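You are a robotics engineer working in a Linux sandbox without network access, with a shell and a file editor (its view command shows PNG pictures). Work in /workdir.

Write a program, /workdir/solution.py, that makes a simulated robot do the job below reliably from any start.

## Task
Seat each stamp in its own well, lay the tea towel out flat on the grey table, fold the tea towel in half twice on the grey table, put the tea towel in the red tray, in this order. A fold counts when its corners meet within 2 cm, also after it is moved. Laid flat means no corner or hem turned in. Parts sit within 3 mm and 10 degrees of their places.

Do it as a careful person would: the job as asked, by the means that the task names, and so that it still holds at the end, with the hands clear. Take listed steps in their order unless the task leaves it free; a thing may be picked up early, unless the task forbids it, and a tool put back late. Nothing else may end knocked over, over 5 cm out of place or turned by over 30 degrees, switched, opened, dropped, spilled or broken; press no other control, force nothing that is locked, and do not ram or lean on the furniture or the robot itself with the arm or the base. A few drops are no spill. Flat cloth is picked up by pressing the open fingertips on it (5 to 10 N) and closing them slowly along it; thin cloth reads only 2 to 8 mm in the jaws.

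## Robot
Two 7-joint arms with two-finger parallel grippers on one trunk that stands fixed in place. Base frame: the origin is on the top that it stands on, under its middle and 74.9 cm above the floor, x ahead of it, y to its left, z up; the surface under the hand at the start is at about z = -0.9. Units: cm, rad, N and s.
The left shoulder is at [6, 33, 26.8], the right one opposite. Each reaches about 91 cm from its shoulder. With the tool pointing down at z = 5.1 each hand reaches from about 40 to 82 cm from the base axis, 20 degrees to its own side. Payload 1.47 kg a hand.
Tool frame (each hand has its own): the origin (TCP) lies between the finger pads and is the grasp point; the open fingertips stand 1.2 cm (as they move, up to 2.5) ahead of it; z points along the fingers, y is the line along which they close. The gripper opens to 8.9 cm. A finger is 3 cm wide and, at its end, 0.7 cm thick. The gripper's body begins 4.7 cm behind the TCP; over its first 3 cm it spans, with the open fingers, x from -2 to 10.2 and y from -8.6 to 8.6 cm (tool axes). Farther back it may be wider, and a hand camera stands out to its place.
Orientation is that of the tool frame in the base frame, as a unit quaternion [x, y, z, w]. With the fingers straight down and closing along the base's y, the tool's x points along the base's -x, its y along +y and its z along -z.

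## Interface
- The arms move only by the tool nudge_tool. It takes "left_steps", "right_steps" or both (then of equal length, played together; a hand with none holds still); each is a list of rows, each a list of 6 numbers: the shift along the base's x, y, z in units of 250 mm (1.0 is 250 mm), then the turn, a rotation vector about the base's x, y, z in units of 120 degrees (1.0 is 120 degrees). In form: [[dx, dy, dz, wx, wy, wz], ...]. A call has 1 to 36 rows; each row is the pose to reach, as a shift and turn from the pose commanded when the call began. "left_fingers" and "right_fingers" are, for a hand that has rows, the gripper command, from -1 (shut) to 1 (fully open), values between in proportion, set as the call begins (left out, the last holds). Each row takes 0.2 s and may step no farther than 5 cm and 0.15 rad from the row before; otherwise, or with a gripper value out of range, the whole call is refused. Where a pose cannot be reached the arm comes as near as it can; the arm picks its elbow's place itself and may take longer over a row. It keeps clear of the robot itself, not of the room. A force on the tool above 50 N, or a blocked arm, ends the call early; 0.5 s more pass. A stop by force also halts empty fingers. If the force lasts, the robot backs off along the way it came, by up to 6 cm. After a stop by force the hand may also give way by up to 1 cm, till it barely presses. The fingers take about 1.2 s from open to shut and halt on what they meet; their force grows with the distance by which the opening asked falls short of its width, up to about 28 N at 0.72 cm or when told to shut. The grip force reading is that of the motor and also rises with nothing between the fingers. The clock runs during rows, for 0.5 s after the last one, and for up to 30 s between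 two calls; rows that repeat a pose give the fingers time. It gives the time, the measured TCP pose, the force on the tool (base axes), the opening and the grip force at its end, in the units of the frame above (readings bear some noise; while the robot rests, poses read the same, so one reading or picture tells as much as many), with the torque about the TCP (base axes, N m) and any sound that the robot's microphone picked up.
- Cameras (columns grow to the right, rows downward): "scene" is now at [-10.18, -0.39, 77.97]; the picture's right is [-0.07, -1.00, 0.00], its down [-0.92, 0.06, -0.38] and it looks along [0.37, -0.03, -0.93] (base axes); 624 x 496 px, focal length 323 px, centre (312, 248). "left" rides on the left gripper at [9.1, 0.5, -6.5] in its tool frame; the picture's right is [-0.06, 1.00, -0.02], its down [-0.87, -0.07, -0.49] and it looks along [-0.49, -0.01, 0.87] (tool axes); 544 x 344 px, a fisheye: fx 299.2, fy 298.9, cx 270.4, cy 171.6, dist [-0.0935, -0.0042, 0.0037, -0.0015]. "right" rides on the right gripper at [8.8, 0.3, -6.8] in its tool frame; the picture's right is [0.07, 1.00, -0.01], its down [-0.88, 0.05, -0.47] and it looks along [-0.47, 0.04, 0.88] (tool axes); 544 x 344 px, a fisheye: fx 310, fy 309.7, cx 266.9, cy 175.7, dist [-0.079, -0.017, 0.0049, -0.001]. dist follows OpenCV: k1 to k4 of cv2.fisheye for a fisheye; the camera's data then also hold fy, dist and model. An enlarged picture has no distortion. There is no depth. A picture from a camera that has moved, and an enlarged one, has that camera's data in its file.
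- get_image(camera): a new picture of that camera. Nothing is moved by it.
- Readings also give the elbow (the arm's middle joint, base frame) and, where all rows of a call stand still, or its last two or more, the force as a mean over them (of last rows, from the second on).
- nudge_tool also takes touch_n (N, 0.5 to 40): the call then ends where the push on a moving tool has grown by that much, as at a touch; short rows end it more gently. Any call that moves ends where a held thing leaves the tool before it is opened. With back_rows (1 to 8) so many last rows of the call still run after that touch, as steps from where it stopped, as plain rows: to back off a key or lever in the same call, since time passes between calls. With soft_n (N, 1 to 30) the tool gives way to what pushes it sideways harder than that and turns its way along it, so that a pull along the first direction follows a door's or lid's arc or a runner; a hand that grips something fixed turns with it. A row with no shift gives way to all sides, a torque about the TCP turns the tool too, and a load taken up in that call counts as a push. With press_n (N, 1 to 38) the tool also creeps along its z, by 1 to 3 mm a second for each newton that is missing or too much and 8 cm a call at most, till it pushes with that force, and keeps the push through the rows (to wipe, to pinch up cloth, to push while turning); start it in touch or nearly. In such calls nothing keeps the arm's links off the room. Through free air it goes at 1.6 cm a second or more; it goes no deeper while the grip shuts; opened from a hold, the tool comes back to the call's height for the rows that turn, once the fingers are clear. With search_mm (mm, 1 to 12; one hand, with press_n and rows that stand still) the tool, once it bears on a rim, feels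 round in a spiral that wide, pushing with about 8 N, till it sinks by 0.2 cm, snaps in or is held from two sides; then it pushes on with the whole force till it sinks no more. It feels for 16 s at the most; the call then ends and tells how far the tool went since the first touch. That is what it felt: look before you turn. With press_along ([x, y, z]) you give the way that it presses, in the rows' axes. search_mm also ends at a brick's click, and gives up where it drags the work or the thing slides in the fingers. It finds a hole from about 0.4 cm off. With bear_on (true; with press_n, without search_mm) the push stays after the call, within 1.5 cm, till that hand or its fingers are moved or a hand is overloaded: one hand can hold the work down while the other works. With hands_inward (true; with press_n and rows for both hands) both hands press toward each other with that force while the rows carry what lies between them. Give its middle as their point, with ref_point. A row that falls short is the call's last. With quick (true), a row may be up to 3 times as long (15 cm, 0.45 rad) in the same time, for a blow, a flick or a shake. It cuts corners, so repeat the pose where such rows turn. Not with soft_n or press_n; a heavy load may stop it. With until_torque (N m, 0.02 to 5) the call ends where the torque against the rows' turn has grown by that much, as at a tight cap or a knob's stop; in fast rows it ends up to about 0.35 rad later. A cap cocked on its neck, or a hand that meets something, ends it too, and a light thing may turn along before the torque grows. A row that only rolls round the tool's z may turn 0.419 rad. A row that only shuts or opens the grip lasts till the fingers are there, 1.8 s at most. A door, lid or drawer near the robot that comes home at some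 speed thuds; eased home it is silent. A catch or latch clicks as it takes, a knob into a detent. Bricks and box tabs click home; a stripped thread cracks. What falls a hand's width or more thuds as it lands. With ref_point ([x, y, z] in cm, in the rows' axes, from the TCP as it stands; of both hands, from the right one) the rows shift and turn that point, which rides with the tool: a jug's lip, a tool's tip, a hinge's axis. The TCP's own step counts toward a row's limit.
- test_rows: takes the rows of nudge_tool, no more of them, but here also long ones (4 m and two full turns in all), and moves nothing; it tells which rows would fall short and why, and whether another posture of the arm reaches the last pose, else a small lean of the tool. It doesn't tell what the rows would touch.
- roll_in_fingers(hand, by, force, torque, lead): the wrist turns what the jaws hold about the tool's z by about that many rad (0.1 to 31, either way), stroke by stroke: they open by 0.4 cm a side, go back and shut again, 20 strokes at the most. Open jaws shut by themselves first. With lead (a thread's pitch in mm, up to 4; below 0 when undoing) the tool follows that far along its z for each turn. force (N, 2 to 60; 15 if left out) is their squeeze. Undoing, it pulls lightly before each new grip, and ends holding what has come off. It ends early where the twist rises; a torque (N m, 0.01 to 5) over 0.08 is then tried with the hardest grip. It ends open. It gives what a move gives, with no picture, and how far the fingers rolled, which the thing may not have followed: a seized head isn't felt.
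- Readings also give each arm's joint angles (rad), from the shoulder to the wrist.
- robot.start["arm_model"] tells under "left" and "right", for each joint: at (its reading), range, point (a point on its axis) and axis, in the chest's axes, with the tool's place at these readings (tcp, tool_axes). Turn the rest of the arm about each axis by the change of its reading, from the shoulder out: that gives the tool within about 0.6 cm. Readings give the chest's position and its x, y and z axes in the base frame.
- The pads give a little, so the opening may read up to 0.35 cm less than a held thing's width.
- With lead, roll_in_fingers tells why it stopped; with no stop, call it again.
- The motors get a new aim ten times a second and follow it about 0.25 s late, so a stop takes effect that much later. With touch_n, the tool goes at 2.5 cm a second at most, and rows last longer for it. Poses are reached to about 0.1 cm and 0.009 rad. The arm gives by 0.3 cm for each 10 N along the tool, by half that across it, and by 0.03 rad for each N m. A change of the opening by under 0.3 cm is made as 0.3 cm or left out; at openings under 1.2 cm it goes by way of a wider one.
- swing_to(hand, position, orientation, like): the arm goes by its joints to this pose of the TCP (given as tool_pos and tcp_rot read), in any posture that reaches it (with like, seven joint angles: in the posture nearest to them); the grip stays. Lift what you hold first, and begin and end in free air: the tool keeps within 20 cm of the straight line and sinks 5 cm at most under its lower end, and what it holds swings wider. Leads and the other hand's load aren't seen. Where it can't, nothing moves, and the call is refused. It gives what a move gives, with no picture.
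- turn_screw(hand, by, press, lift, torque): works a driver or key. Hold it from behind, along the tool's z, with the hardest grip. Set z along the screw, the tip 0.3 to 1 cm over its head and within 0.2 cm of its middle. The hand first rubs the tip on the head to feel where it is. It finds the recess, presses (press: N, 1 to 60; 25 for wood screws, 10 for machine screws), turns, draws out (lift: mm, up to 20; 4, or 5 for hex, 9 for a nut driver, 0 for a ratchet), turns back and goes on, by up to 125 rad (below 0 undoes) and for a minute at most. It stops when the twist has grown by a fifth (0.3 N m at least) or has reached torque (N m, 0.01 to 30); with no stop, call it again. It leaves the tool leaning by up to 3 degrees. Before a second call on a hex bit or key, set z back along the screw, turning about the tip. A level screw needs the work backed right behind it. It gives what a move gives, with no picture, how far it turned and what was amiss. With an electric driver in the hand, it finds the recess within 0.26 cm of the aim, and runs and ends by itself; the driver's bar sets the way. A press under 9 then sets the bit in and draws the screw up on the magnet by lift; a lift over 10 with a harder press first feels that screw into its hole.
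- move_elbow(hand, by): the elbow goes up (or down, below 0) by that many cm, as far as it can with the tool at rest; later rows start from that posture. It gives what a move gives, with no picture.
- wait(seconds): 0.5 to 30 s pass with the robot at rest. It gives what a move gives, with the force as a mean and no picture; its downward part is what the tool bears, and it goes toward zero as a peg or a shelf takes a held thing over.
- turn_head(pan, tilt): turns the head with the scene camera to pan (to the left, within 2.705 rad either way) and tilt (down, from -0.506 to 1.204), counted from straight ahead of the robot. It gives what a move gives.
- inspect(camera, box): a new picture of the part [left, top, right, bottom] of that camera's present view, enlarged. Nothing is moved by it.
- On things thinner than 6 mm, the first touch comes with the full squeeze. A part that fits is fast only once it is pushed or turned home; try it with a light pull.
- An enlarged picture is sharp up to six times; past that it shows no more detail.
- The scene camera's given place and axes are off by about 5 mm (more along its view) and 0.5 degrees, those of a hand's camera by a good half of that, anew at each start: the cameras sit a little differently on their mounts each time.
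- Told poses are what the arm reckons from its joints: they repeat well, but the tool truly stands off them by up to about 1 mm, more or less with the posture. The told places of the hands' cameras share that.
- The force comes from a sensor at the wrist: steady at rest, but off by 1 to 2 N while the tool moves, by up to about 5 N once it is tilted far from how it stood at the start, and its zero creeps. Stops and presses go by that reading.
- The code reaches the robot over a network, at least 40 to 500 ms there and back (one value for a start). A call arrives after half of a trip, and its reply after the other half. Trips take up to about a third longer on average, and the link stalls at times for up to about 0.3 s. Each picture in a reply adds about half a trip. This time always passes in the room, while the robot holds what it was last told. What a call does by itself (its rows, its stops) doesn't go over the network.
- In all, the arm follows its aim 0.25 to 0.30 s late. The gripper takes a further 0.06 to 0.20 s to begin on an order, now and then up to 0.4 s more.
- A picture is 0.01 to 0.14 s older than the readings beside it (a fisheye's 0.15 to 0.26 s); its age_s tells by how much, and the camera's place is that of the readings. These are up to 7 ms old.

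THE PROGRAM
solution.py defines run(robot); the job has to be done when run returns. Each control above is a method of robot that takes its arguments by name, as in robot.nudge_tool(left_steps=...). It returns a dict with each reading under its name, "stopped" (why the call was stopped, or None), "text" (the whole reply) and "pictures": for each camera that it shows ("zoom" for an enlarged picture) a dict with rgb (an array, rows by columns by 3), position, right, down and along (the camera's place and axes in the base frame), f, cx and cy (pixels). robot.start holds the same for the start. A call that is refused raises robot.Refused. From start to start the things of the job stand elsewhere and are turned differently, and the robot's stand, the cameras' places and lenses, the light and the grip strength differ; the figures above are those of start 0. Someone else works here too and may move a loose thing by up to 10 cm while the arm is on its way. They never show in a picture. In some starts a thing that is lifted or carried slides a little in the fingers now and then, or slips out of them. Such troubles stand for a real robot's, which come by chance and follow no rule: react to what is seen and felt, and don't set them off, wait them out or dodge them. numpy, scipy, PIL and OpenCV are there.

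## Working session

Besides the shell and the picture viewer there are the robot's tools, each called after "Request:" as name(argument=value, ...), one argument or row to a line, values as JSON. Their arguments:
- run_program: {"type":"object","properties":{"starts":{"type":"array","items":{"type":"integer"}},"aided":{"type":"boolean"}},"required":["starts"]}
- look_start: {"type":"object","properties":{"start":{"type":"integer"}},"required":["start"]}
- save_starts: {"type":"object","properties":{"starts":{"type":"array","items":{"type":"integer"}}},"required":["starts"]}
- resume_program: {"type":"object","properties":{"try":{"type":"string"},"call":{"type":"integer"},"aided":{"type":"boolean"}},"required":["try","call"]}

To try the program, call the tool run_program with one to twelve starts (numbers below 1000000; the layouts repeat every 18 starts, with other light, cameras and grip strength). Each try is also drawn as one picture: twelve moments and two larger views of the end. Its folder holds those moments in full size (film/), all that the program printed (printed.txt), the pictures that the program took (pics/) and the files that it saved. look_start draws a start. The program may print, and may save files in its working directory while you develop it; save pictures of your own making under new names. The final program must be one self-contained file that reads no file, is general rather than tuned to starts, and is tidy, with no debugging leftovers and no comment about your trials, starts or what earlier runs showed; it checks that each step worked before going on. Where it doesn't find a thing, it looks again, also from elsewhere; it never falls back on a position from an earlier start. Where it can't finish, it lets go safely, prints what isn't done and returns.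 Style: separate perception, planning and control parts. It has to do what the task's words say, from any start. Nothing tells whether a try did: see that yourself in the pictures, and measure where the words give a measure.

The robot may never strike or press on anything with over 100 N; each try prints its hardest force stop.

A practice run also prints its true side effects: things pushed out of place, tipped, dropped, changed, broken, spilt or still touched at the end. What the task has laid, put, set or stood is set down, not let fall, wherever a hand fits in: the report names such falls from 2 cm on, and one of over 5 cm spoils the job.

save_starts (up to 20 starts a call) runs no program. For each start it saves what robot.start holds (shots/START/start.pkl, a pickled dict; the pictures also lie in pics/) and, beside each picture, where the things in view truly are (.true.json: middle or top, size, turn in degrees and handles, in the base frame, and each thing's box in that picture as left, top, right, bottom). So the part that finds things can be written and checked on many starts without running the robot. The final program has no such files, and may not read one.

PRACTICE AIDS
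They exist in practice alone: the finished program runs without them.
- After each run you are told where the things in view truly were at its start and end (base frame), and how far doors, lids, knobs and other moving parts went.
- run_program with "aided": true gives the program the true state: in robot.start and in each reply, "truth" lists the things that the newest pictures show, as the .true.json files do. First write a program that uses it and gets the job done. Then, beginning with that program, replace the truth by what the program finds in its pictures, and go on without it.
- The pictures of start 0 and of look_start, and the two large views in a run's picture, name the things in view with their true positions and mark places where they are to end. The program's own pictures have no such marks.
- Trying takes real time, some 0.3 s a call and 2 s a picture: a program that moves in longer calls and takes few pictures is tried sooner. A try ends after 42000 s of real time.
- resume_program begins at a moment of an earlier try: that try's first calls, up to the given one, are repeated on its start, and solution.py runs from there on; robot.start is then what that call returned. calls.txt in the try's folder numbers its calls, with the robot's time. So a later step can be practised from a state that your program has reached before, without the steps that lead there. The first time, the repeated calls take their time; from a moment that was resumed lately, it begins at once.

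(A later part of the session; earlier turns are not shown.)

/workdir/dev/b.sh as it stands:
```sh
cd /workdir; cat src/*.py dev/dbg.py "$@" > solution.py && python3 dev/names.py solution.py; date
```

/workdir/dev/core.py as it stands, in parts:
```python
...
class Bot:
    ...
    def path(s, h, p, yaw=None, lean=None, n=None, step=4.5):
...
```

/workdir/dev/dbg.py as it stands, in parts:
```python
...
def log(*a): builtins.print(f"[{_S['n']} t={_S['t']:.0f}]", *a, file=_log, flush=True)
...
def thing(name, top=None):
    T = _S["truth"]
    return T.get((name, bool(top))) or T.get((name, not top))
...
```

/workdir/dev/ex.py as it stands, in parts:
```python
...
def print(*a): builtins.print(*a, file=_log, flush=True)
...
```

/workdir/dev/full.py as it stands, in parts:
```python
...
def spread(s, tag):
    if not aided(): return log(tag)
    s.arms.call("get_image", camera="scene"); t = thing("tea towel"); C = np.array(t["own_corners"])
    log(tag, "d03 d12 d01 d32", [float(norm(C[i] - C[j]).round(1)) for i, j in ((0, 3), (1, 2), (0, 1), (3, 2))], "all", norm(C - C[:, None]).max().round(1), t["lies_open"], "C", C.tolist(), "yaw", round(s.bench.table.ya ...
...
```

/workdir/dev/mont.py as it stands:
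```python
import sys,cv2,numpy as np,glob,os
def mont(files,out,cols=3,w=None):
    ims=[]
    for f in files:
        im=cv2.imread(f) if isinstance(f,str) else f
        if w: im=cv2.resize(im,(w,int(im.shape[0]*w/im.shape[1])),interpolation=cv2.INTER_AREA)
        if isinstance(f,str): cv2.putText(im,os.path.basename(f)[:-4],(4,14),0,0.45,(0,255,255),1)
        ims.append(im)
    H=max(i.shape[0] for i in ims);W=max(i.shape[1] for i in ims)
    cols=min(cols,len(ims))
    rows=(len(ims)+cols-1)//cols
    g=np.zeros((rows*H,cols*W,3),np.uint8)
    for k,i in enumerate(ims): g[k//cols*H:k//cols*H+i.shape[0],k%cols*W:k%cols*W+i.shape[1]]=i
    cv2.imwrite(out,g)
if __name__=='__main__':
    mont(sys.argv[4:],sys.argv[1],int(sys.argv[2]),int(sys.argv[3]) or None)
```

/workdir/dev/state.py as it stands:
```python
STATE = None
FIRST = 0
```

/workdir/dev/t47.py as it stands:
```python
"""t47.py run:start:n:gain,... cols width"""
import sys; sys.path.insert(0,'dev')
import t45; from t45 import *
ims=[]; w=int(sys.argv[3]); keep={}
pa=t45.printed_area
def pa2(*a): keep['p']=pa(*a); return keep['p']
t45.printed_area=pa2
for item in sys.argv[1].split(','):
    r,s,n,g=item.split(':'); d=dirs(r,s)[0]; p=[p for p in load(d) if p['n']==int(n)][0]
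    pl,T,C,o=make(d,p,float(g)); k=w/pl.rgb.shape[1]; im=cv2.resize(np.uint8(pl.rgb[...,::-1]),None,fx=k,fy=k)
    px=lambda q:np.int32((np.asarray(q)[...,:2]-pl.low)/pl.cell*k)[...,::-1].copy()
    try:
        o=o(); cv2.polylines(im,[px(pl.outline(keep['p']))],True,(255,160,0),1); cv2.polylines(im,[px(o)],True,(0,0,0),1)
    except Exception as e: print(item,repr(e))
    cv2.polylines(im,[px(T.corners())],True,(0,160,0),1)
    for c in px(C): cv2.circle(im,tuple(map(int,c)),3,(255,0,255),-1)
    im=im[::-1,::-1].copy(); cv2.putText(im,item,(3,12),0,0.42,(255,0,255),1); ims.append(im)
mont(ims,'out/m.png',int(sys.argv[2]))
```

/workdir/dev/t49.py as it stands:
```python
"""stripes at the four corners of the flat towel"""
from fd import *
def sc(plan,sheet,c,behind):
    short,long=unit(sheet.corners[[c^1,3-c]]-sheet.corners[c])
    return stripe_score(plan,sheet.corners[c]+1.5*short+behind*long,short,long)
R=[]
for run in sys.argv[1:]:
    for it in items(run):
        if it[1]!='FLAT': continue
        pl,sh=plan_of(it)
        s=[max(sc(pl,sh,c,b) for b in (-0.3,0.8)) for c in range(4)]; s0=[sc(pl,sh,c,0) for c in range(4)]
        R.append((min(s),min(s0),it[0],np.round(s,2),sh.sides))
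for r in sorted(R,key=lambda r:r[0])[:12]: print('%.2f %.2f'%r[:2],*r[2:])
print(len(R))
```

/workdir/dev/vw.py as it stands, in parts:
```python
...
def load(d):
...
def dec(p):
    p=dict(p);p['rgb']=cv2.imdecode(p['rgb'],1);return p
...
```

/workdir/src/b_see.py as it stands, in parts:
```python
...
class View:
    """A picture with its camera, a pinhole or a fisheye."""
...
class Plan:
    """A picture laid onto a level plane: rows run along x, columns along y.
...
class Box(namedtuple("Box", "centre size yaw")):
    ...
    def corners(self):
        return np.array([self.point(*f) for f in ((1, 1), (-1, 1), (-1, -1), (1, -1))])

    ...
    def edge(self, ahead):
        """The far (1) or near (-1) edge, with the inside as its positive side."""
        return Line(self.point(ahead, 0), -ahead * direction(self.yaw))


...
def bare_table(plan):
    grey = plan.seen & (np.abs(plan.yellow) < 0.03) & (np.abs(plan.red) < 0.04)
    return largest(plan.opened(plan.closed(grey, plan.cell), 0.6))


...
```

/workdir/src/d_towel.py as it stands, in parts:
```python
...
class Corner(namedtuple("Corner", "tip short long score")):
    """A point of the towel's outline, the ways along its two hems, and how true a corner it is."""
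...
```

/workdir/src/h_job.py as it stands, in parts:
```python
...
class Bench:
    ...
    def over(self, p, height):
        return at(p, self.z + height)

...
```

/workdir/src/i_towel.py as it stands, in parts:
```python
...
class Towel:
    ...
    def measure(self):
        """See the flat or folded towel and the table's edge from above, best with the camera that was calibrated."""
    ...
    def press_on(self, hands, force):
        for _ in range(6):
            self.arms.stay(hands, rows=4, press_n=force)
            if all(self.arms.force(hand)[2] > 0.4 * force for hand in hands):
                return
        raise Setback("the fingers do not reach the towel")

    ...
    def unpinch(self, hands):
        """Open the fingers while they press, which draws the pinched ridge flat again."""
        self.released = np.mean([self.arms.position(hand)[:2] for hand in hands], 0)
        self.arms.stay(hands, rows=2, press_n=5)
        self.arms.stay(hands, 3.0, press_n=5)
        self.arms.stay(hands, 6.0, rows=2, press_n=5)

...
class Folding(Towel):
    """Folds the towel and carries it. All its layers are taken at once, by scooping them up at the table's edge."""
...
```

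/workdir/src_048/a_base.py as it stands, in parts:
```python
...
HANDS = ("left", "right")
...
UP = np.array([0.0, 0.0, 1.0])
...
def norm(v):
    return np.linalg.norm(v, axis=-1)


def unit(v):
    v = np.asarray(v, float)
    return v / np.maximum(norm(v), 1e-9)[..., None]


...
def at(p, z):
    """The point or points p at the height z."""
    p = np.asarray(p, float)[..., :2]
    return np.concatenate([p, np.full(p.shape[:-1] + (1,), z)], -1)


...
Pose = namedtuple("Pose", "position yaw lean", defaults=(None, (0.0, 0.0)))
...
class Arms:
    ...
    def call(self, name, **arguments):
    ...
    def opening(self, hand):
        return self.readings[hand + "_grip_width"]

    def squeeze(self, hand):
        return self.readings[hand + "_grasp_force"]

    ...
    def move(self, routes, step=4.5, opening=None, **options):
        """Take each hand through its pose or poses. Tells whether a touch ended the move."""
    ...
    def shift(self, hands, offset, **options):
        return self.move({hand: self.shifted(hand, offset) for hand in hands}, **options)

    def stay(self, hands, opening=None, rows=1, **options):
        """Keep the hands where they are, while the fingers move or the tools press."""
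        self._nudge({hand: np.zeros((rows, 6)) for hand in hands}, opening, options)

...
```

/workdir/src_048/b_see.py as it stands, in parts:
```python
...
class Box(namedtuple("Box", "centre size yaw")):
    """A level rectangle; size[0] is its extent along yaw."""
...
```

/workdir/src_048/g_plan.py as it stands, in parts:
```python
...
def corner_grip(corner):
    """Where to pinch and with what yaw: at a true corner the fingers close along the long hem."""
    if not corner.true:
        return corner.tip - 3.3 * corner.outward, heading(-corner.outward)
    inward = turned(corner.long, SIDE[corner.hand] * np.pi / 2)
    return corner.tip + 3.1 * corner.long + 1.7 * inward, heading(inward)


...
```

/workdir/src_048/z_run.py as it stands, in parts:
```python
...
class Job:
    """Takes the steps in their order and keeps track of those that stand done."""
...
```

```bash
cd /workdir; time python3 dev/t49.py 031 037 038 039 040 041 048
```

```text
0.17 0.09 048:1049:326 [0.89 0.86 0.43 0.17] [30.25 41.71 30.41 39.31]
0.28 0.00 038:18:162 [0.91 0.83 0.82 0.28] [30.17 42.95 31.05 41.38]
0.68 0.68 038:20:144 [0.86 0.68 0.86 0.87] [30.91 43.59 31.75 43.29]
0.72 0.71 038:34:157 [0.9  0.72 0.81 0.8 ] [30.41 43.24 31.34 42.59]
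0.72 0.72 039:47:317 [0.93 0.72 0.88 0.87] [31.01 43.6  31.3  42.71]
0.73 0.73 048:1019:281 [0.88 0.73 0.84 0.83] [30.68 43.5  31.16 42.48]
0.74 0.74 048:1021:278 [0.89 0.74 0.86 0.87] [31.06 42.97 31.14 42.86]
0.74 0.74 038:31:187 [0.89 0.85 0.85 0.74] [30.99 43.49 31.21 42.86]
0.75 0.74 048:1004:321 [0.89 0.83 0.75 0.85] [31.3  43.61 31.11 43.  ]
0.77 0.77 041:70:314 [0.91 0.77 0.89 0.91] [30.31 43.41 31.41 43.24]
0.79 0.79 037:5:274 [0.9  0.79 0.84 0.9 ] [31.7  43.3  31.   43.81]
0.80 0.80 039:51:320 [0.87 0.8  0.83 0.84] [30.81 44.   31.4  42.9 ]
50
real	0m9.367s
user	0m7.966s
sys	0m1.284s
```

```bash
cd /workdir; python3 dev/t47.py 048:1049:326,038:18:162,038:20:144,039:47:317 2 600
```

```text
Traceback (most recent call last):
  File "/workdir/dev/t47.py", line 9, in <module>
    r,s,n,g=item.split(':'); d=dirs(r,s)[0]; p=[p for p in load(d) if p['n']==int(n)][0]
    ^^^^^^^
ValueError: not enough values to unpack (expected 4, got 3)
```

View /workdir/out/m.png

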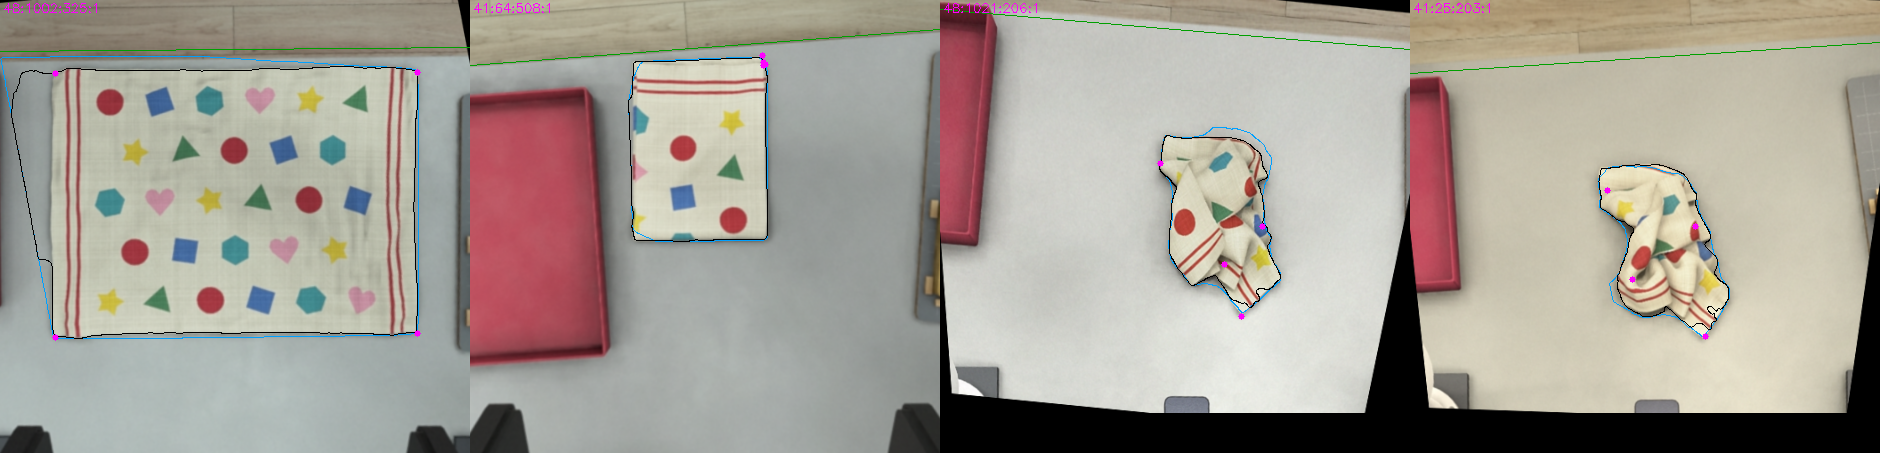

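```bash
cd /workdir; python3 dev/t47.py 048:1049:326:1,038:18:162:1,038:20:144:1,048:1002:325:1 4 480
```

```text
(no output)
```

View /workdir/out/m.png

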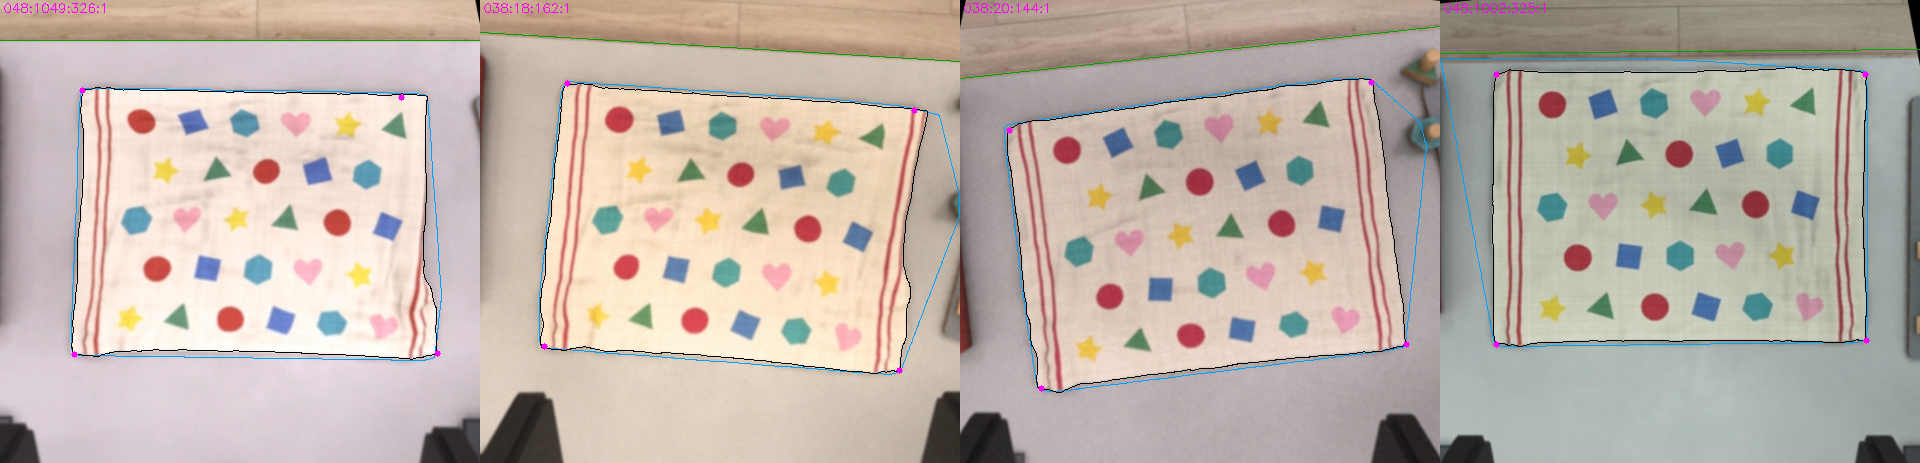

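```bash
cd /workdir; grep -E "LOOK|SETBACK|SPAN|SHEET" runs/048_start1021/log.txt | cut -c1-170 | tail -28; python3 dev/vw.py 048 1021 'look|measure' 6 320
```

```text
[266 t=399] SHEET [[58.1, 18.5], [27.3, 22.6], [23.7, -19.7], [54.9, -23.5]] sides [31.02 42.42 31.46 42.14] skew -2.25 gaps [0.75 0.25 0.56 0.74] dent 0.45
[278 t=417] SHEET [[58.4, 19.4], [27.5, 22.5], [23.7, -20.3], [54.7, -23.3]] sides [31.04 42.97 31.18 42.89] skew -0.62 gaps [0.47 0.15 0.11 0.5 ] dent 0.91
[290 t=434] SHEET [[62.3, 19.6], [31.0, 22.8], [27.7, -19.9], [58.9, -22.9]] sides [31.5  42.86 31.43 42.61] skew -0.96 gaps [0.39 0.26 0.14 0.39] dent 0.34
[341 t=500] SHEET [[50.3, 22.2], [34.7, 22.6], [31.3, -20.2], [46.8, -21.9]] sides [15.59 42.93 15.55 44.24] skew 0.45 gaps [0.79 0.05 0.2  0.73] dent 0.6
[352 t=521] SHEET [[50.2, 22.1], [34.7, 22.6], [31.4, -20.2], [46.9, -22.0]] sides [15.52 42.97 15.62 44.21] skew 0.16 gaps [0.65 0.12 0.26 0.78] dent 0.49
[366 t=550] SHEET [[61.4, 6.7], [28.4, 9.9], [24.2, -5.1], [60.1, -9.0]] sides [33.22 15.57 36.14 15.77] skew 2.1 gaps [0.31 0.33 0.49 0.52] dent 1.05
[366 t=550] SETBACK the towel's corners do not meet ['second_fold', '_fold', '_take_far_edge', '_in_shape']
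[387 t=572] LOOK 684 [([17.1, -3.4], 0.92, 'l'), ([60.4, -9.2], 0.9, 'r'), ([18.8, 12.4], 0.92, 'r')]
[402 t=598] LOOK 403 [([29.8, -9.0], 0.75, 'l'), ([34.8, 2.0], 0.91, 'r')]
[416 t=627] SPAN 41.6
[426 t=645] LOOK 439 [([58.9, -26.9], 0.88, 'l'), ([62.6, 17.6], 0.93, 'r'), ([49.3, 15.4], 0.91, 'l'), ([44.9, -19.5], 0.93, 'r')]
[439 t=662] SPAN 35.5
[450 t=686] SHEET [[42.2, 23.1], [26.8, 20.7], [25.0, -19.9], [40.6, -19.1]] sides [15.59 40.61 15.62 42.18] skew 4.2 gaps [1.93 0.44 0.62 0.06] dent 1.34
[450 t=686] SETBACK the towel did not open ['_sr2', 'run', '_smooth']
[471 t=708] LOOK 645 [([25.1, -19.4], 0.92, 'r'), ([41.4, -19.5], 0.91, 'l'), ([43.1, 20.8], 0.92, 'r'), ([27.9, 21.6], 0.9, 'l')]
[488 t=740] LOOK 305 [([40.1, 3.2], 0.92, 'r'), ([28.9, -6.7], 0.79, 'l')]
[501 t=765] SPAN 40.4
[511 t=785] LOOK 259 [([53.4, -19.4], 0.85, 'r')]
[524 t=805] SPAN 37.4
[535 t=828] SHEET [[38.0, 18.5], [29.1, 20.3], [26.7, -18.4], [39.6, -16.9]] sides [ 9.03 38.74 12.99 35.43] skew -0.16 gaps [0.53 0.09 0.14 0.89] dent 2.29
[535 t=828] SETBACK the towel did not open ['_sr2', 'run', '_smooth']
[557 t=852] LOOK 420 [([42.6, -15.7], 0.91, 'l'), ([41.2, 17.1], 0.88, 'r'), ([28.5, 20.9], 0.68, 'l')]
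[574 t=886] LOOK 397 [([32.7, -1.8], 0.91, 'l'), ([30.9, 9.7], 0.76, 'r')]
[588 t=915] SPAN 42.2
[598 t=935] LOOK 391 [([47.7, -11.2], 0.91, 'r'), ([59.9, -16.2], 0.9, 'l')]
[611 t=955] SPAN 34.9
[622 t=977] SHEET [[42.9, 21.1], [27.8, 19.3], [24.6, -17.5], [44.0, -21.7]] sides [15.23 36.94 19.82 42.83] skew -1.35 gaps [0.82 0.09 1.17 4.01] dent 2.29
[622 t=977] SETBACK the towel did not open ['_sr2', 'run', '_smooth']
42
```

View /workdir/out/m.png

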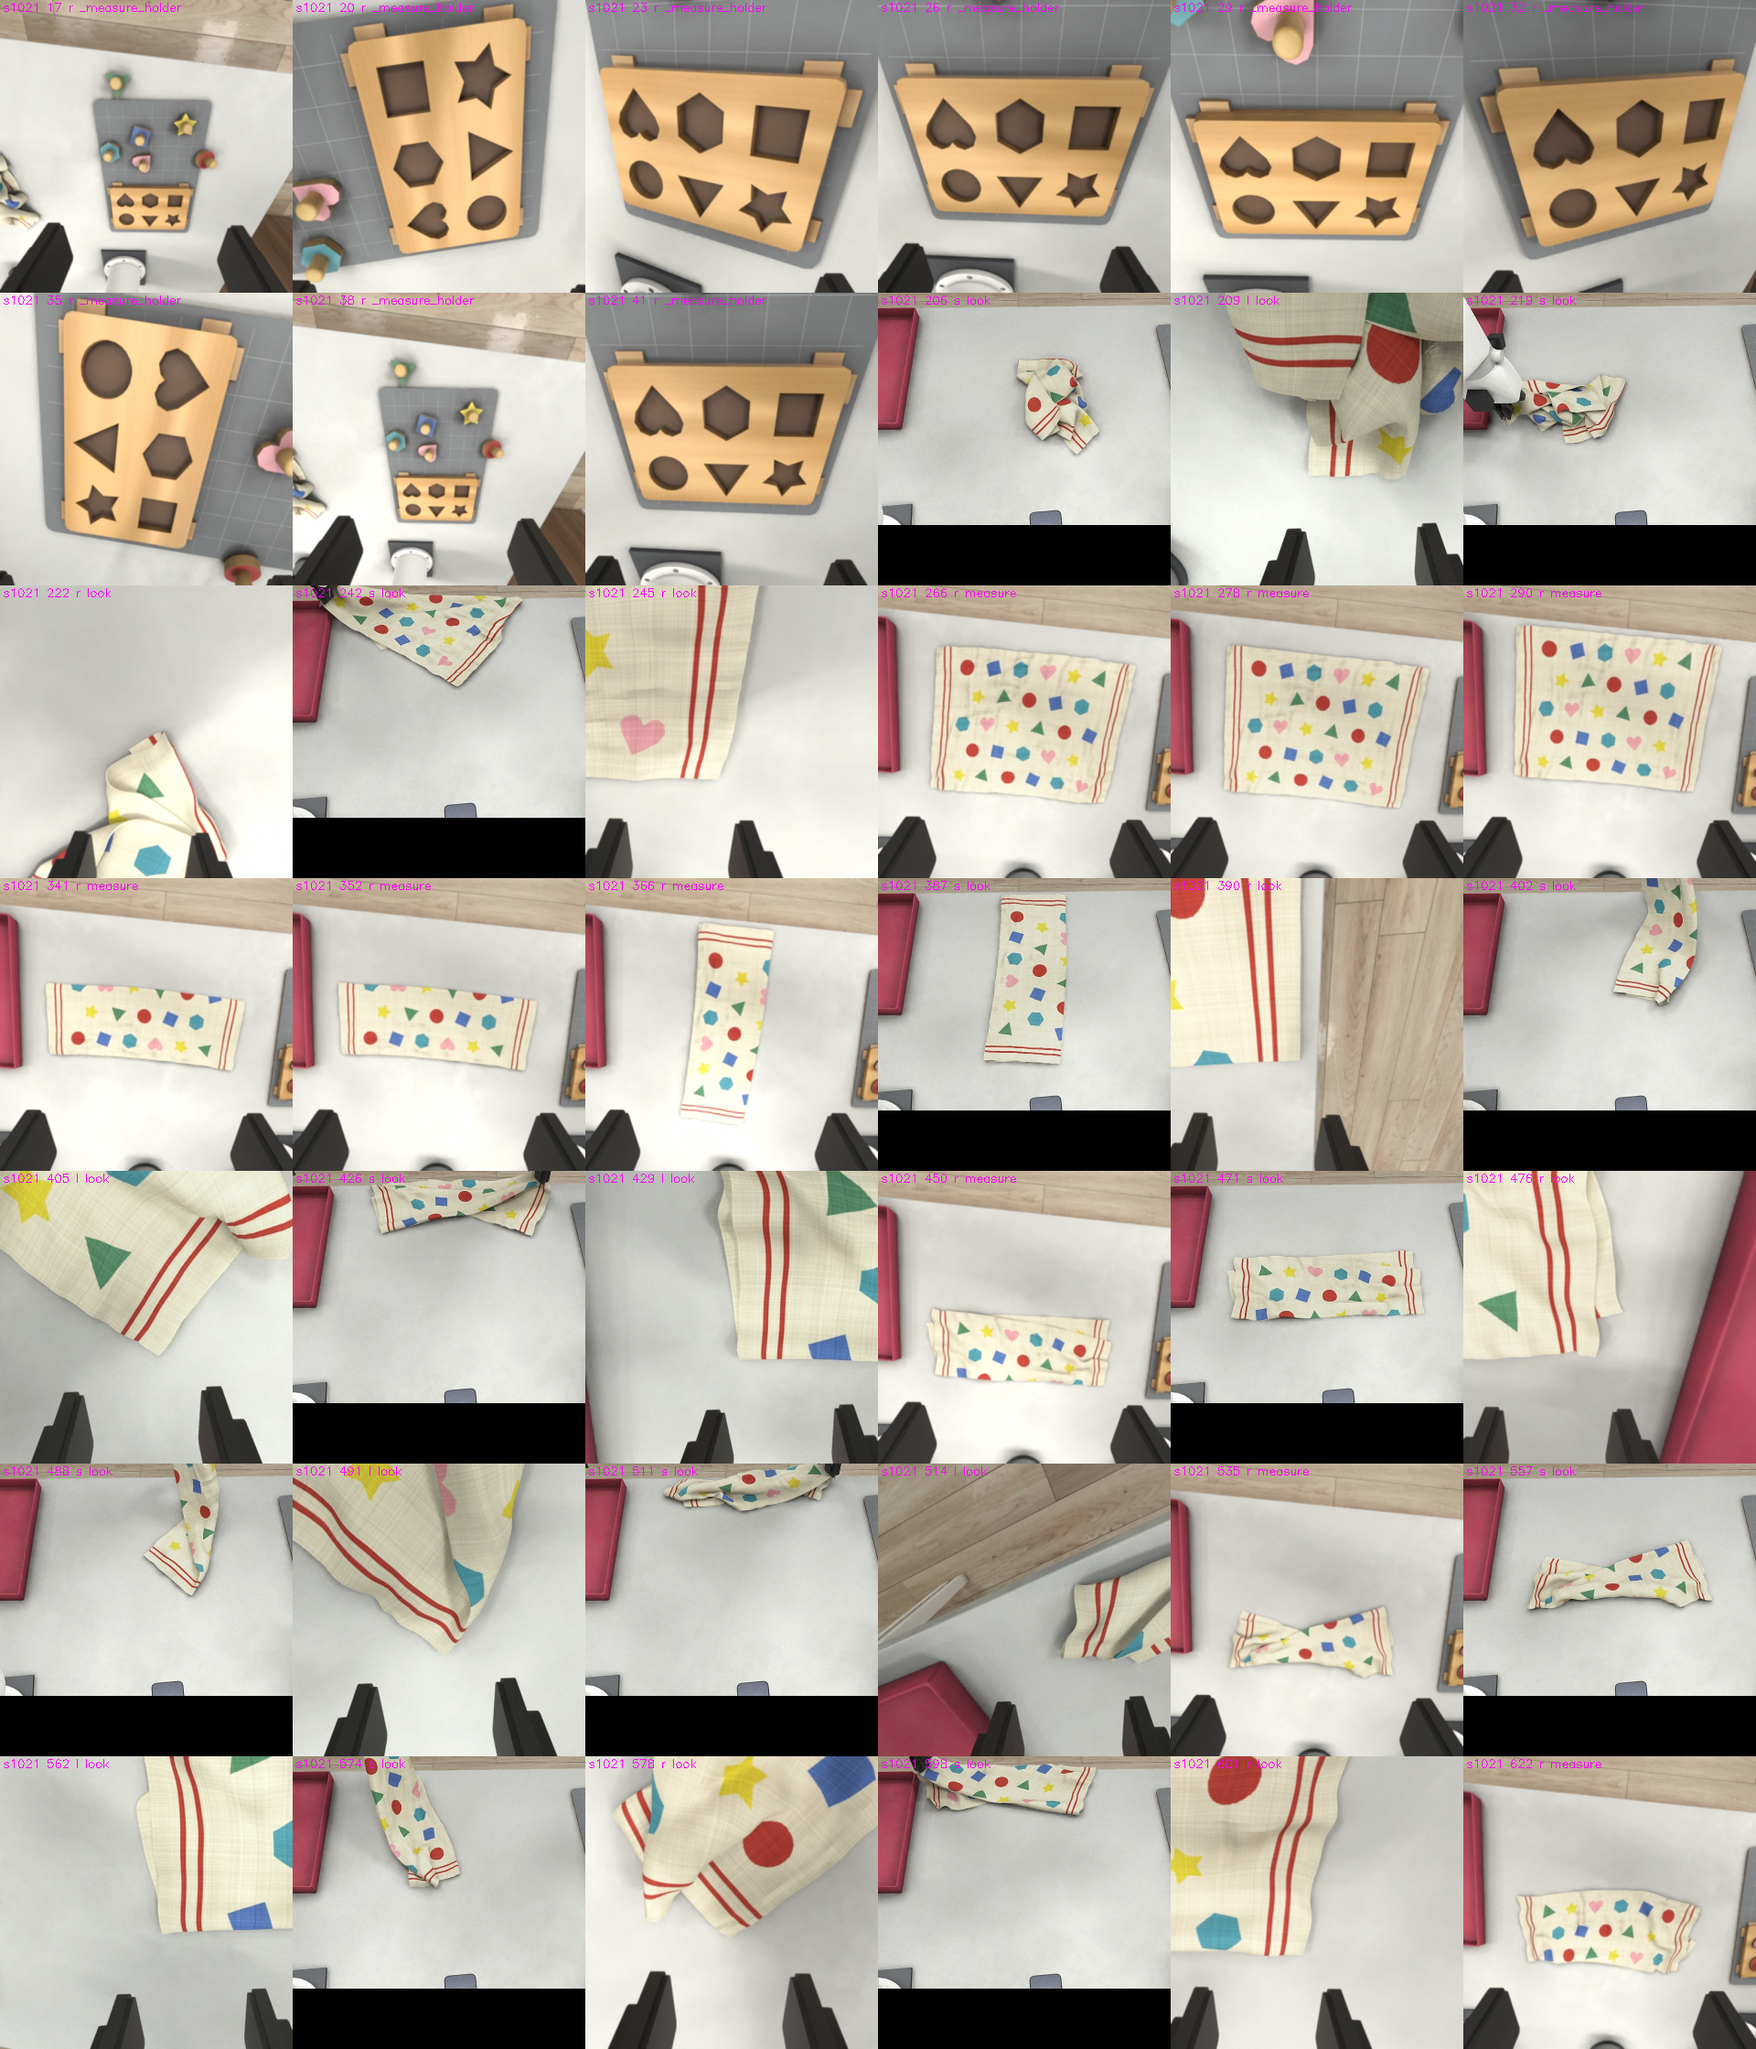

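```bash
cd /workdir; cat dev/e22.py dev/e21.py; cat dev/dbg.py
```

```text
# towel only: calibrate but leave the stamps
def _only(self):
    if self.holder is None: self._measure_holder()
Stamps.run = _only
_sr = Spreading.run
def _sr2(self, k):
    if k >= ROUNDS or _S.get("flat"): raise RuntimeError("enough")
    r = _sr(self, k); _S["flat"] = True
    return r
Spreading.run = _sr2
Folding.take_from_tray = lambda s: None
ROUNDS = 4
# resumed from a flat towel
def run(robot):
    _S["pics"] = True
    try:
        j = Job(robot); b = j.bench
        if STATE:
            t, bo, b.z, b.cameras.errors, b.cameras.greys = pickle.loads(STATE); b.table, b.board = Box(*t), Box(*bo); b.arms.wall = b.table.edge(-1)
        else: b.get_to_know(); save_state(b)
        f = Folding(b, j.tray); sheet = f.measure()
        for step in (f.first_fold, f.second_fold, f.put_in_tray)[FIRST:]:
            if step == f.put_in_tray: sheet = QUARTERED.facing(sheet)
            sheet = step(sheet)
        log("END")
    except Exception as e: log("END", repr(e), traceback.format_exc()[-700:] if not isinstance(e, Setback) else "")

# ---- dev wrappers
import builtins, pickle, traceback, time as _time
_log = open("log.txt", "a")
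np.set_printoptions(precision=2, suppress=True, linewidth=200)
_S = dict(n=0, truth={}, t=0, views=[], tag="")
def log(*a): builtins.print(f"[{_S['n']} t={_S['t']:.0f}]", *a, file=_log, flush=True)
def _keep(r):
    for t in r.get("truth") or []: _S["truth"][(t["name"], "top" in t)] = t
def thing(name, top=None):
    T = _S["truth"]
    return T.get((name, bool(top))) or T.get((name, not top))
_call0 = Arms.call
def _call(self, name, **k):
    if _S["n"] == 0: _keep(self.robot.start)
    before = {a: b for a, b in self.readings.items() if a.startswith(("left", "right"))}
    r = _call0(self, name, **k)
    if "left_tool_pos" in r:
        with open("moves.pkl", "ab") as f: pickle.dump(dict(n=_S["n"] + 1, name=name, args=k, before=before, after={a: b for a, b in r.items() if a.startswith(("left", "right", "t", "stopped")) and a != "truth"}), f)
    _S["n"] += 1; _keep(r); _S["t"] = r.get("t", _S["t"])
    if r.get("stopped") and "touch_n" not in k: log("  STOP", r["stopped"])
    if name == "inspect":
        p = dict(r["pictures"]["zoom"]); p["rgb"] = cv2.imencode(".png", np.asarray(p["rgb"]))[1]
        st = [f.name for f in traceback.extract_stack()[-7:-2]]
        p.update(n=_S["n"], cam=k["camera"], truth={a[0]: b for a, b in _S["truth"].items()}, stack=st, tag=_S["tag"],
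                 readings={a: b for a, b in self.readings.items() if a.startswith(("left", "right"))})
        with open("views.pkl", "ab") as f: pickle.dump(p, f)
    return r
Arms.call = _call
_move0 = Arms.move
def _move(self, routes, *a, **k):
    s = _move0(self, routes, *a, **k)
    if not s and "press_n" not in k:
        for h, r in routes.items():
            g = r if isinstance(r, Pose) else r[-1]
            if norm(self.position(h) - g.position) > 0.6 or (g.yaw is not None and abs(wrap(self.yaw(h) - g.yaw)) > 0.1):
                log("  SHORT", h, np.array(g.position), g.yaw, "at", self.position(h), round(self.yaw(h), 2), traceback.extract_stack()[-2].name, traceback.extract_stack()[-3].name)
    return s
Arms.move = _move
def towel_log(tag):
    t = thing("tea towel")
    if t: log(tag, "TRUE", t["own_corners"], t["lies_open"], t["top_z"])
_init0 = Arms.__init__
def _init(self, robot):
    if "arm_model" not in robot.start:
        r = dict(robot.wait(seconds=0.5)); r["arm_model"] = {'left': {'at': [0.65747, 0.05568, 0.19268, 1.67936, -0.0096, 1.40621, -2.29179], 'range': [[-3.05433, 3.05433], [-2.02458, 2.05949], [-3.05433, 3.05433], [-0.05236, 3.15905], [-3.05433, 3.05433], [-1.65806, 3.10669], [-3.05433, 3.05433]], 'point': [[6.0, 33.0, 0.0], [6.0, 33.0, 0.0], [7.29, 32.0, 29.26], [10.75, 28.06, 28.97], [33.91, 1.74, 31.05], [33.91, 1.74, 31.05], [38.91, -3.99, 21.36]], 'axis': [[0.0, 0.0, -1.0], [0.6111, 0.7916, 0.0], [-0.0441, 0.0341, -0.9984], [0.7511, 0.6601, -0.0107], [-0.65, 0.7423, 0.1626], [0.7522, 0.6589, -0.0012], [0.0001, 0.0017, 1.0]], 'slides': [False, False, False, False, False, False, False], 'tcp': [38.91, -4.01, 6.38], 'tool_axes': [[-1.0, 0.0016, 0.0001], [0.0016, 1.0, -0.0017], [-0.0001, -0.0017, -1.0]]}, 'right': {'at': [-1.01508, -0.46391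, 0.53756, 2.215, 0.23824, 1.33954, 2.56092], 'range': [[-3.05433, 3.05433], [-2.02458, 2.05949], [-3.05433, 3.05433], [-0.05236, 3.15905], [-3.05433, 3.05433], [-1.65806, 3.10669], [-3.05433, 3.05433]], 'point': [[6.0, -33.0, 0.0], [6.0, -33.0, 0.0], [-0.92, -21.86, 26.21], [3.49, -23.87, 28.22], [33.81, -41.58, 27.69], [33.81, -41.58, 27.69], [40.16, -45.75, 17.99]], 'axis': [[0.0, 0.0, 1.0], [0.8495, 0.5276, 0.0], [-0.2361, 0.3802, 0.8943], [0.4881, 0.8422, -0.2291], [0.8137, -0.5341, -0.2296], [0.5488, 0.8359, 0.0005], [-0.0001, 0.0007, -1.0]], 'slides': [False, False, False, False, False, False, False], 'tcp': [40.16, -45.74, 3.01], 'tool_axes': [[-1.0, 0.0002, 0.0001], [0.0002, 1.0, 0.0007], [-0.0001, 0.0007, -1.0]]}}
        robot.start.update(r)
    _init0(self, robot)
Arms.__init__ = _init

NAMES=dict(star='yellow star stamp',triangle='green triangle stamp',round='red round stamp',square='blue square stamp',hexagon='teal hexagon stamp',heart='pink heart stamp')
def _sb(self, *a):
    Exception.__init__(self, *a); log("SETBACK", *a, [f.name for f in traceback.extract_stack()[-4:-1]])
Setback.__init__ = _sb
```

```bash
cd /workdir; cat dev/st.py; grep -n -E "FOLD1|FOLD2" runs/048_start73/log.txt runs/048_start1081/log.txt | cut -c1-120; cat > dev/e25.py <<'E'
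# resumed from a folded towel: which pinch takes the top layer only
def run(robot):
    try:
        j = Job(robot); b = j.bench
        t, bo, b.z, b.cameras.errors, b.cameras.greys = pickle.loads(STATE); b.table, b.board = Box(*t), Box(*bo); b.arms.wall = b.table.edge(-1)
        f = Folding(b, j.tray); sheet = f.measure(); arms = b.arms
        cs = {h: Corner(sheet.corners[c], *unit(sheet.corners[[c ^ 1, 3 - c]] - sheet.corners[c]), 1.0) for h, c in zip(HANDS, (1, 2))}
        G = {h: corner_grip(cs[h]) for h in HANDS}
        def go(z, **k): arms.move({h: Pose(b.over(G[h][0], z), G[h][1]) for h in HANDS}, **k)
        go(13)
        for w, p, up in TRIALS:
            go(5, opening=w); go(3.4, step=3); f.press_on(HANDS, p); arms.stay(HANDS, rows=2, press_n=p)
            arms.stay(HANDS, 1.25, press_n=p); arms.stay(HANDS, 0.5)
            with suppress(Setback):
                arms.shift(HANDS, up * UP, opening=0); arms.stay(HANDS, 0, rows=2)
            o = [arms.opening(h) for h in HANDS]
            for _ in range(3):
                with suppress(Setback): go(9, step=1.5); break
            arms.call("get_image", camera="scene"); C = np.array(thing("tea towel")["own_corners"])
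            log("TRIAL", w, p, up, [(h[0], o[i], arms.opening(h), arms.squeeze(h), sorted((c[2] - b.z).round(1).item() for c in C if norm(c[:2] - cs[h].tip) < 15)) for i, h in enumerate(HANDS)])
            with suppress(Setback): go(3.6, step=1.5)
            f.unpinch(HANDS); go(6)
        log("END")
    except Exception as e: log("END", repr(e), traceback.format_exc()[-700:])
TRIALS = [(2.2, 6, .3), (2.2, 10, .3), (2.8, 4, .3), (2.8, 7, .3), (2.8, 10, .3), (3.4, 4, .3), (3.4, 7, .3), (3.4, 10, .3), (4.5, 3, .3), (4.5, 5, .3), (4.5, 10, .3)]
E
python3 dev/st.py runs/048_start73 1; sh dev/b.sh dev/full.py dev/state.py dev/e25.py
```

```text
"""st.py RUNDIR|- FIRST -> dev/state.py"""
import sys
open('dev/state.py','w').write(f"STATE = {open(sys.argv[1]+'/state.pkl','rb').read() if sys.argv[1]!='-' else None!r}\nFIRST = {sys.argv[2]}\n")
runs/048_start73/log.txt:47:[385 t=710] FOLD1 d03 d12 d01 d32 [0.4, 1.0, 42.7, 42.2] all 42.7 0.49 C [[30.7, 22.2, -0.5]
runs/048_start73/log.txt:62:[460 t=850] FOLD2 d03 d12 d01 d32 [0.3, 0.3, 0.7, 0.5] all 0.7 0.26 C [[18.7, 8.6, 0.2], [18
runs/048_start1081/log.txt:46:[400 t=668] FOLD1 d03 d12 d01 d32 [0.3, 1.3, 42.7, 42.6] all 42.8 0.5 C [[30.8, 21.9, -0.3
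runs/048_start1081/log.txt:61:[473 t=791] FOLD2 d03 d12 d01 d32 [0.4, 0.1, 0.6, 0.5] all 0.6 0.26 C [[18.8, 6.7, 0.0], [
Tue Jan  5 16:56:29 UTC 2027
```

Request:
resume_program(
  try="048_start1081",
  call=400,
  aided=true,
)

```text
start 1081: the program ran to its end; ended at 679 s after 7 calls; force stops 0; side effects: gift tray was pushed out of place; picture: runs/049_start1081/film.png
truly, at the start (base frame, cm): yellow star stamp middle [42.1, -38.3, 2.0], turned 102.0 degrees; green triangle stamp middle [56.6, -28.7, 1.4], turned -71.0 degrees; red round stamp middle [44.3, -45.3, 2.0], turned 54.0 degrees; blue square stamp middle [47.6, -29.3, 2.0], turned 0.0 degrees; teal hexagon stamp middle [41.4, -30.6, 2.0], turned 18.0 degrees; pink heart stamp middle [54.4, -41.9, 2.0], turned 113.0 degrees; tea towel middle [36.3, 5.9, 1.3], its own corners [[22.9, 2.3, -0.5], [39.0, 1.6, -0.5], [46.1, 12.9, -0.5], [31.4, 5.8, 3.9]], 23% lying open; grey table top [19.7, -2.9, -0.6], turned -90.0 degrees; red tray top [38.5, 32.2, -0.2], turned -90.0 degrees; wooden stamp holder middle [32.7, -39.7, 1.1], turned 102.0 degrees; grey project board middle [39.2, -38.3, -0.1], turned 102.0 degrees; red tray middle [38.5, 32.2, 0.8], turned 90.0 degrees
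truly, at the end (base frame, cm): yellow star stamp middle [31.2, -46.0, 3.0], turned 102.0 degrees; green triangle stamp middle [30.3, -39.8, 3.0], turned -17.0 degrees; red round stamp middle [28.9, -34.7, 3.0], turned 53.0 degrees; blue square stamp middle [37.0, -44.7, 3.0], turned 13.0 degrees; teal hexagon stamp middle [35.7, -39.1, 3.0], turned 42.0 degrees; pink heart stamp middle [34.5, -33.3, 3.0], turned 103.0 degrees; tea towel middle [38.2, 0.6, -0.3], its own corners [[30.8, 21.9, -0.3], [30.6, -20.8, -0.4], [30.7, -20.6, 0.9], [30.5, 22.0, -0.2]], 50% lying open; grey table top [19.7, -2.9, -0.6], turned -90.0 degrees; red tray top [42.0, 40.9, -0.2], turned -89.0 degrees; red tray middle [42.0, 40.9, 0.8], turned 91.0 degrees
  return _methods._mean(a, axis=axis, dtype=dtype,
  ret = um.true_divide(
```

```bash
cd /workdir; cat runs/049_start1081/log.txt | cut -c1-300 | tail -20
```

```text
[7 t=679] END IndexError('index -1 is out of bounds for axis 0 with size 0') .py", line 3914, in _ureduce
    r = func(a, **kwargs)
    result = _quantile(arr,
                       quantiles=q,
    ...<2 lines>...
                       out=out,
                       weights=wgt)
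    slices_having_nans = np.isnan(arr[-1, ...])
                                  ~~~^^^^^^^^^
IndexError: index -1 is out of bounds for axis 0 with size 0
```

```bash
cd /workdir; python3 - <<'E'
import sys; sys.path.insert(0,'dev')
from lib import *
import vw
st=pickle.load(open('runs/048_start1081/state.pkl','rb')); print(st[4])
V=vw.load('runs/049_start1081'); p=V[-1]
v=View(vw.dec(p)); pl=Plan(v,at((40,0),0),27,0.1,None,True); print(pl.grey, np.percentile(pl.light[pl.seen],(5,25,50,75,95)))
pl=Plan(v,at((40,0),0),27,0.1,st[4]['right'],True); print(pl.grey, bare_table(pl).sum())
E
diff src_048/b_see.py src/b_see.py
```

```text
{'scene': (np.float32(0.10215092), np.float32(-0.05683613)), 'left': (np.float32(0.065490246), np.float32(-0.06039667)), 'right': (np.float32(0.17933321), np.float32(0.048326492))}
(np.float32(0.18401146), np.float32(0.051691055)) [108.92 127.7  144.41 161.44 184.77]
(np.float32(0.18401146), np.float32(0.051691532)) 175525
4a5,7
> GLARE = 249
> 
> 
49d51
<         self.dazzled = set()  # the cameras to which the table is as white as the towel
81c83
<     camera's cast drop out.
---
>     camera's cast drop out. Where there is glare, a channel is at the top of its range and gives no tint.
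96,98c98,102
<         yellow, red = chroma(self.rgb)
<         self.grey = self._commonest_grey(yellow, red, grey) if renew or grey is None else grey
<         self.yellow, self.red = yellow - self.grey[0], red - self.grey[1]
---
>         self.glare = self.light > GLARE
>         log = np.log(self.rgb + 4.0)
>         self.grey = self._commonest_grey(*chroma(log), grey) if renew or grey is None else grey
>         log -= (self.grey[1] / 2, -self.grey[1] / 2, -self.grey[0])
>         self.yellow, self.red = chroma(np.where(self.rgb > GLARE, log.max(-1, keepdims=True), log))
101c105
<         pale = self.seen & (np.abs(yellow) < 0.6) & (np.abs(red) < 0.45) & (self.light < 250)
---
>         pale = self.seen & (np.abs(yellow) < 0.6) & (np.abs(red) < 0.45) & ~self.glare
149,150c153
< def chroma(rgb):
<     log = np.log(rgb + 4.0)
---
> def chroma(log):
```

```bash
cd /workdir; python3 dev/st.py runs/048_start1081 1; sh dev/b.sh dev/full.py dev/state.py dev/e25.py
```

```text
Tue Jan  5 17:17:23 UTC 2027
```

Request:
resume_program(
  try="048_start1081",
  call=400,
  aided=true,
)

```text
start 1081: the program ran to its end; ended at 678 s after 7 calls; force stops 0; side effects: gift tray was pushed out of place; picture: runs/050_start1081/film.png
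truly, at the start (base frame, cm): yellow star stamp middle [42.1, -38.3, 2.0], turned 102.0 degrees; green triangle stamp middle [56.6, -28.7, 1.4], turned -71.0 degrees; red round stamp middle [44.3, -45.3, 2.0], turned 54.0 degrees; blue square stamp middle [47.6, -29.3, 2.0], turned 0.0 degrees; teal hexagon stamp middle [41.4, -30.6, 2.0], turned 18.0 degrees; pink heart stamp middle [54.4, -41.9, 2.0], turned 113.0 degrees; tea towel middle [36.3, 5.9, 1.3], its own corners [[22.9, 2.3, -0.5], [39.0, 1.6, -0.5], [46.1, 12.9, -0.5], [31.4, 5.8, 3.9]], 23% lying open; grey table top [19.7, -2.9, -0.6], turned -90.0 degrees; red tray top [38.5, 32.2, -0.2], turned -90.0 degrees; wooden stamp holder middle [32.7, -39.7, 1.1], turned 102.0 degrees; grey project board middle [39.2, -38.3, -0.1], turned 102.0 degrees; red tray middle [38.5, 32.2, 0.8], turned 90.0 degrees
truly, at the end (base frame, cm): yellow star stamp middle [31.2, -46.0, 3.0], turned 102.0 degrees; green triangle stamp middle [30.3, -39.8, 3.0], turned -17.0 degrees; red round stamp middle [28.9, -34.7, 3.0], turned 53.0 degrees; blue square stamp middle [37.0, -44.7, 3.0], turned 13.0 degrees; teal hexagon stamp middle [35.7, -39.1, 3.0], turned 42.0 degrees; pink heart stamp middle [34.5, -33.3, 3.0], turned 103.0 degrees; tea towel middle [38.2, 0.6, -0.3], its own corners [[30.8, 21.9, -0.3], [30.6, -20.8, -0.4], [30.7, -20.6, 0.9], [30.5, 22.0, -0.2]], 50% lying open; grey table top [19.7, -2.9, -0.6], turned -90.0 degrees; red tray top [42.0, 40.9, -0.2], turned -89.0 degrees; red tray middle [42.0, 40.9, 0.8], turned 91.0 degrees
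```

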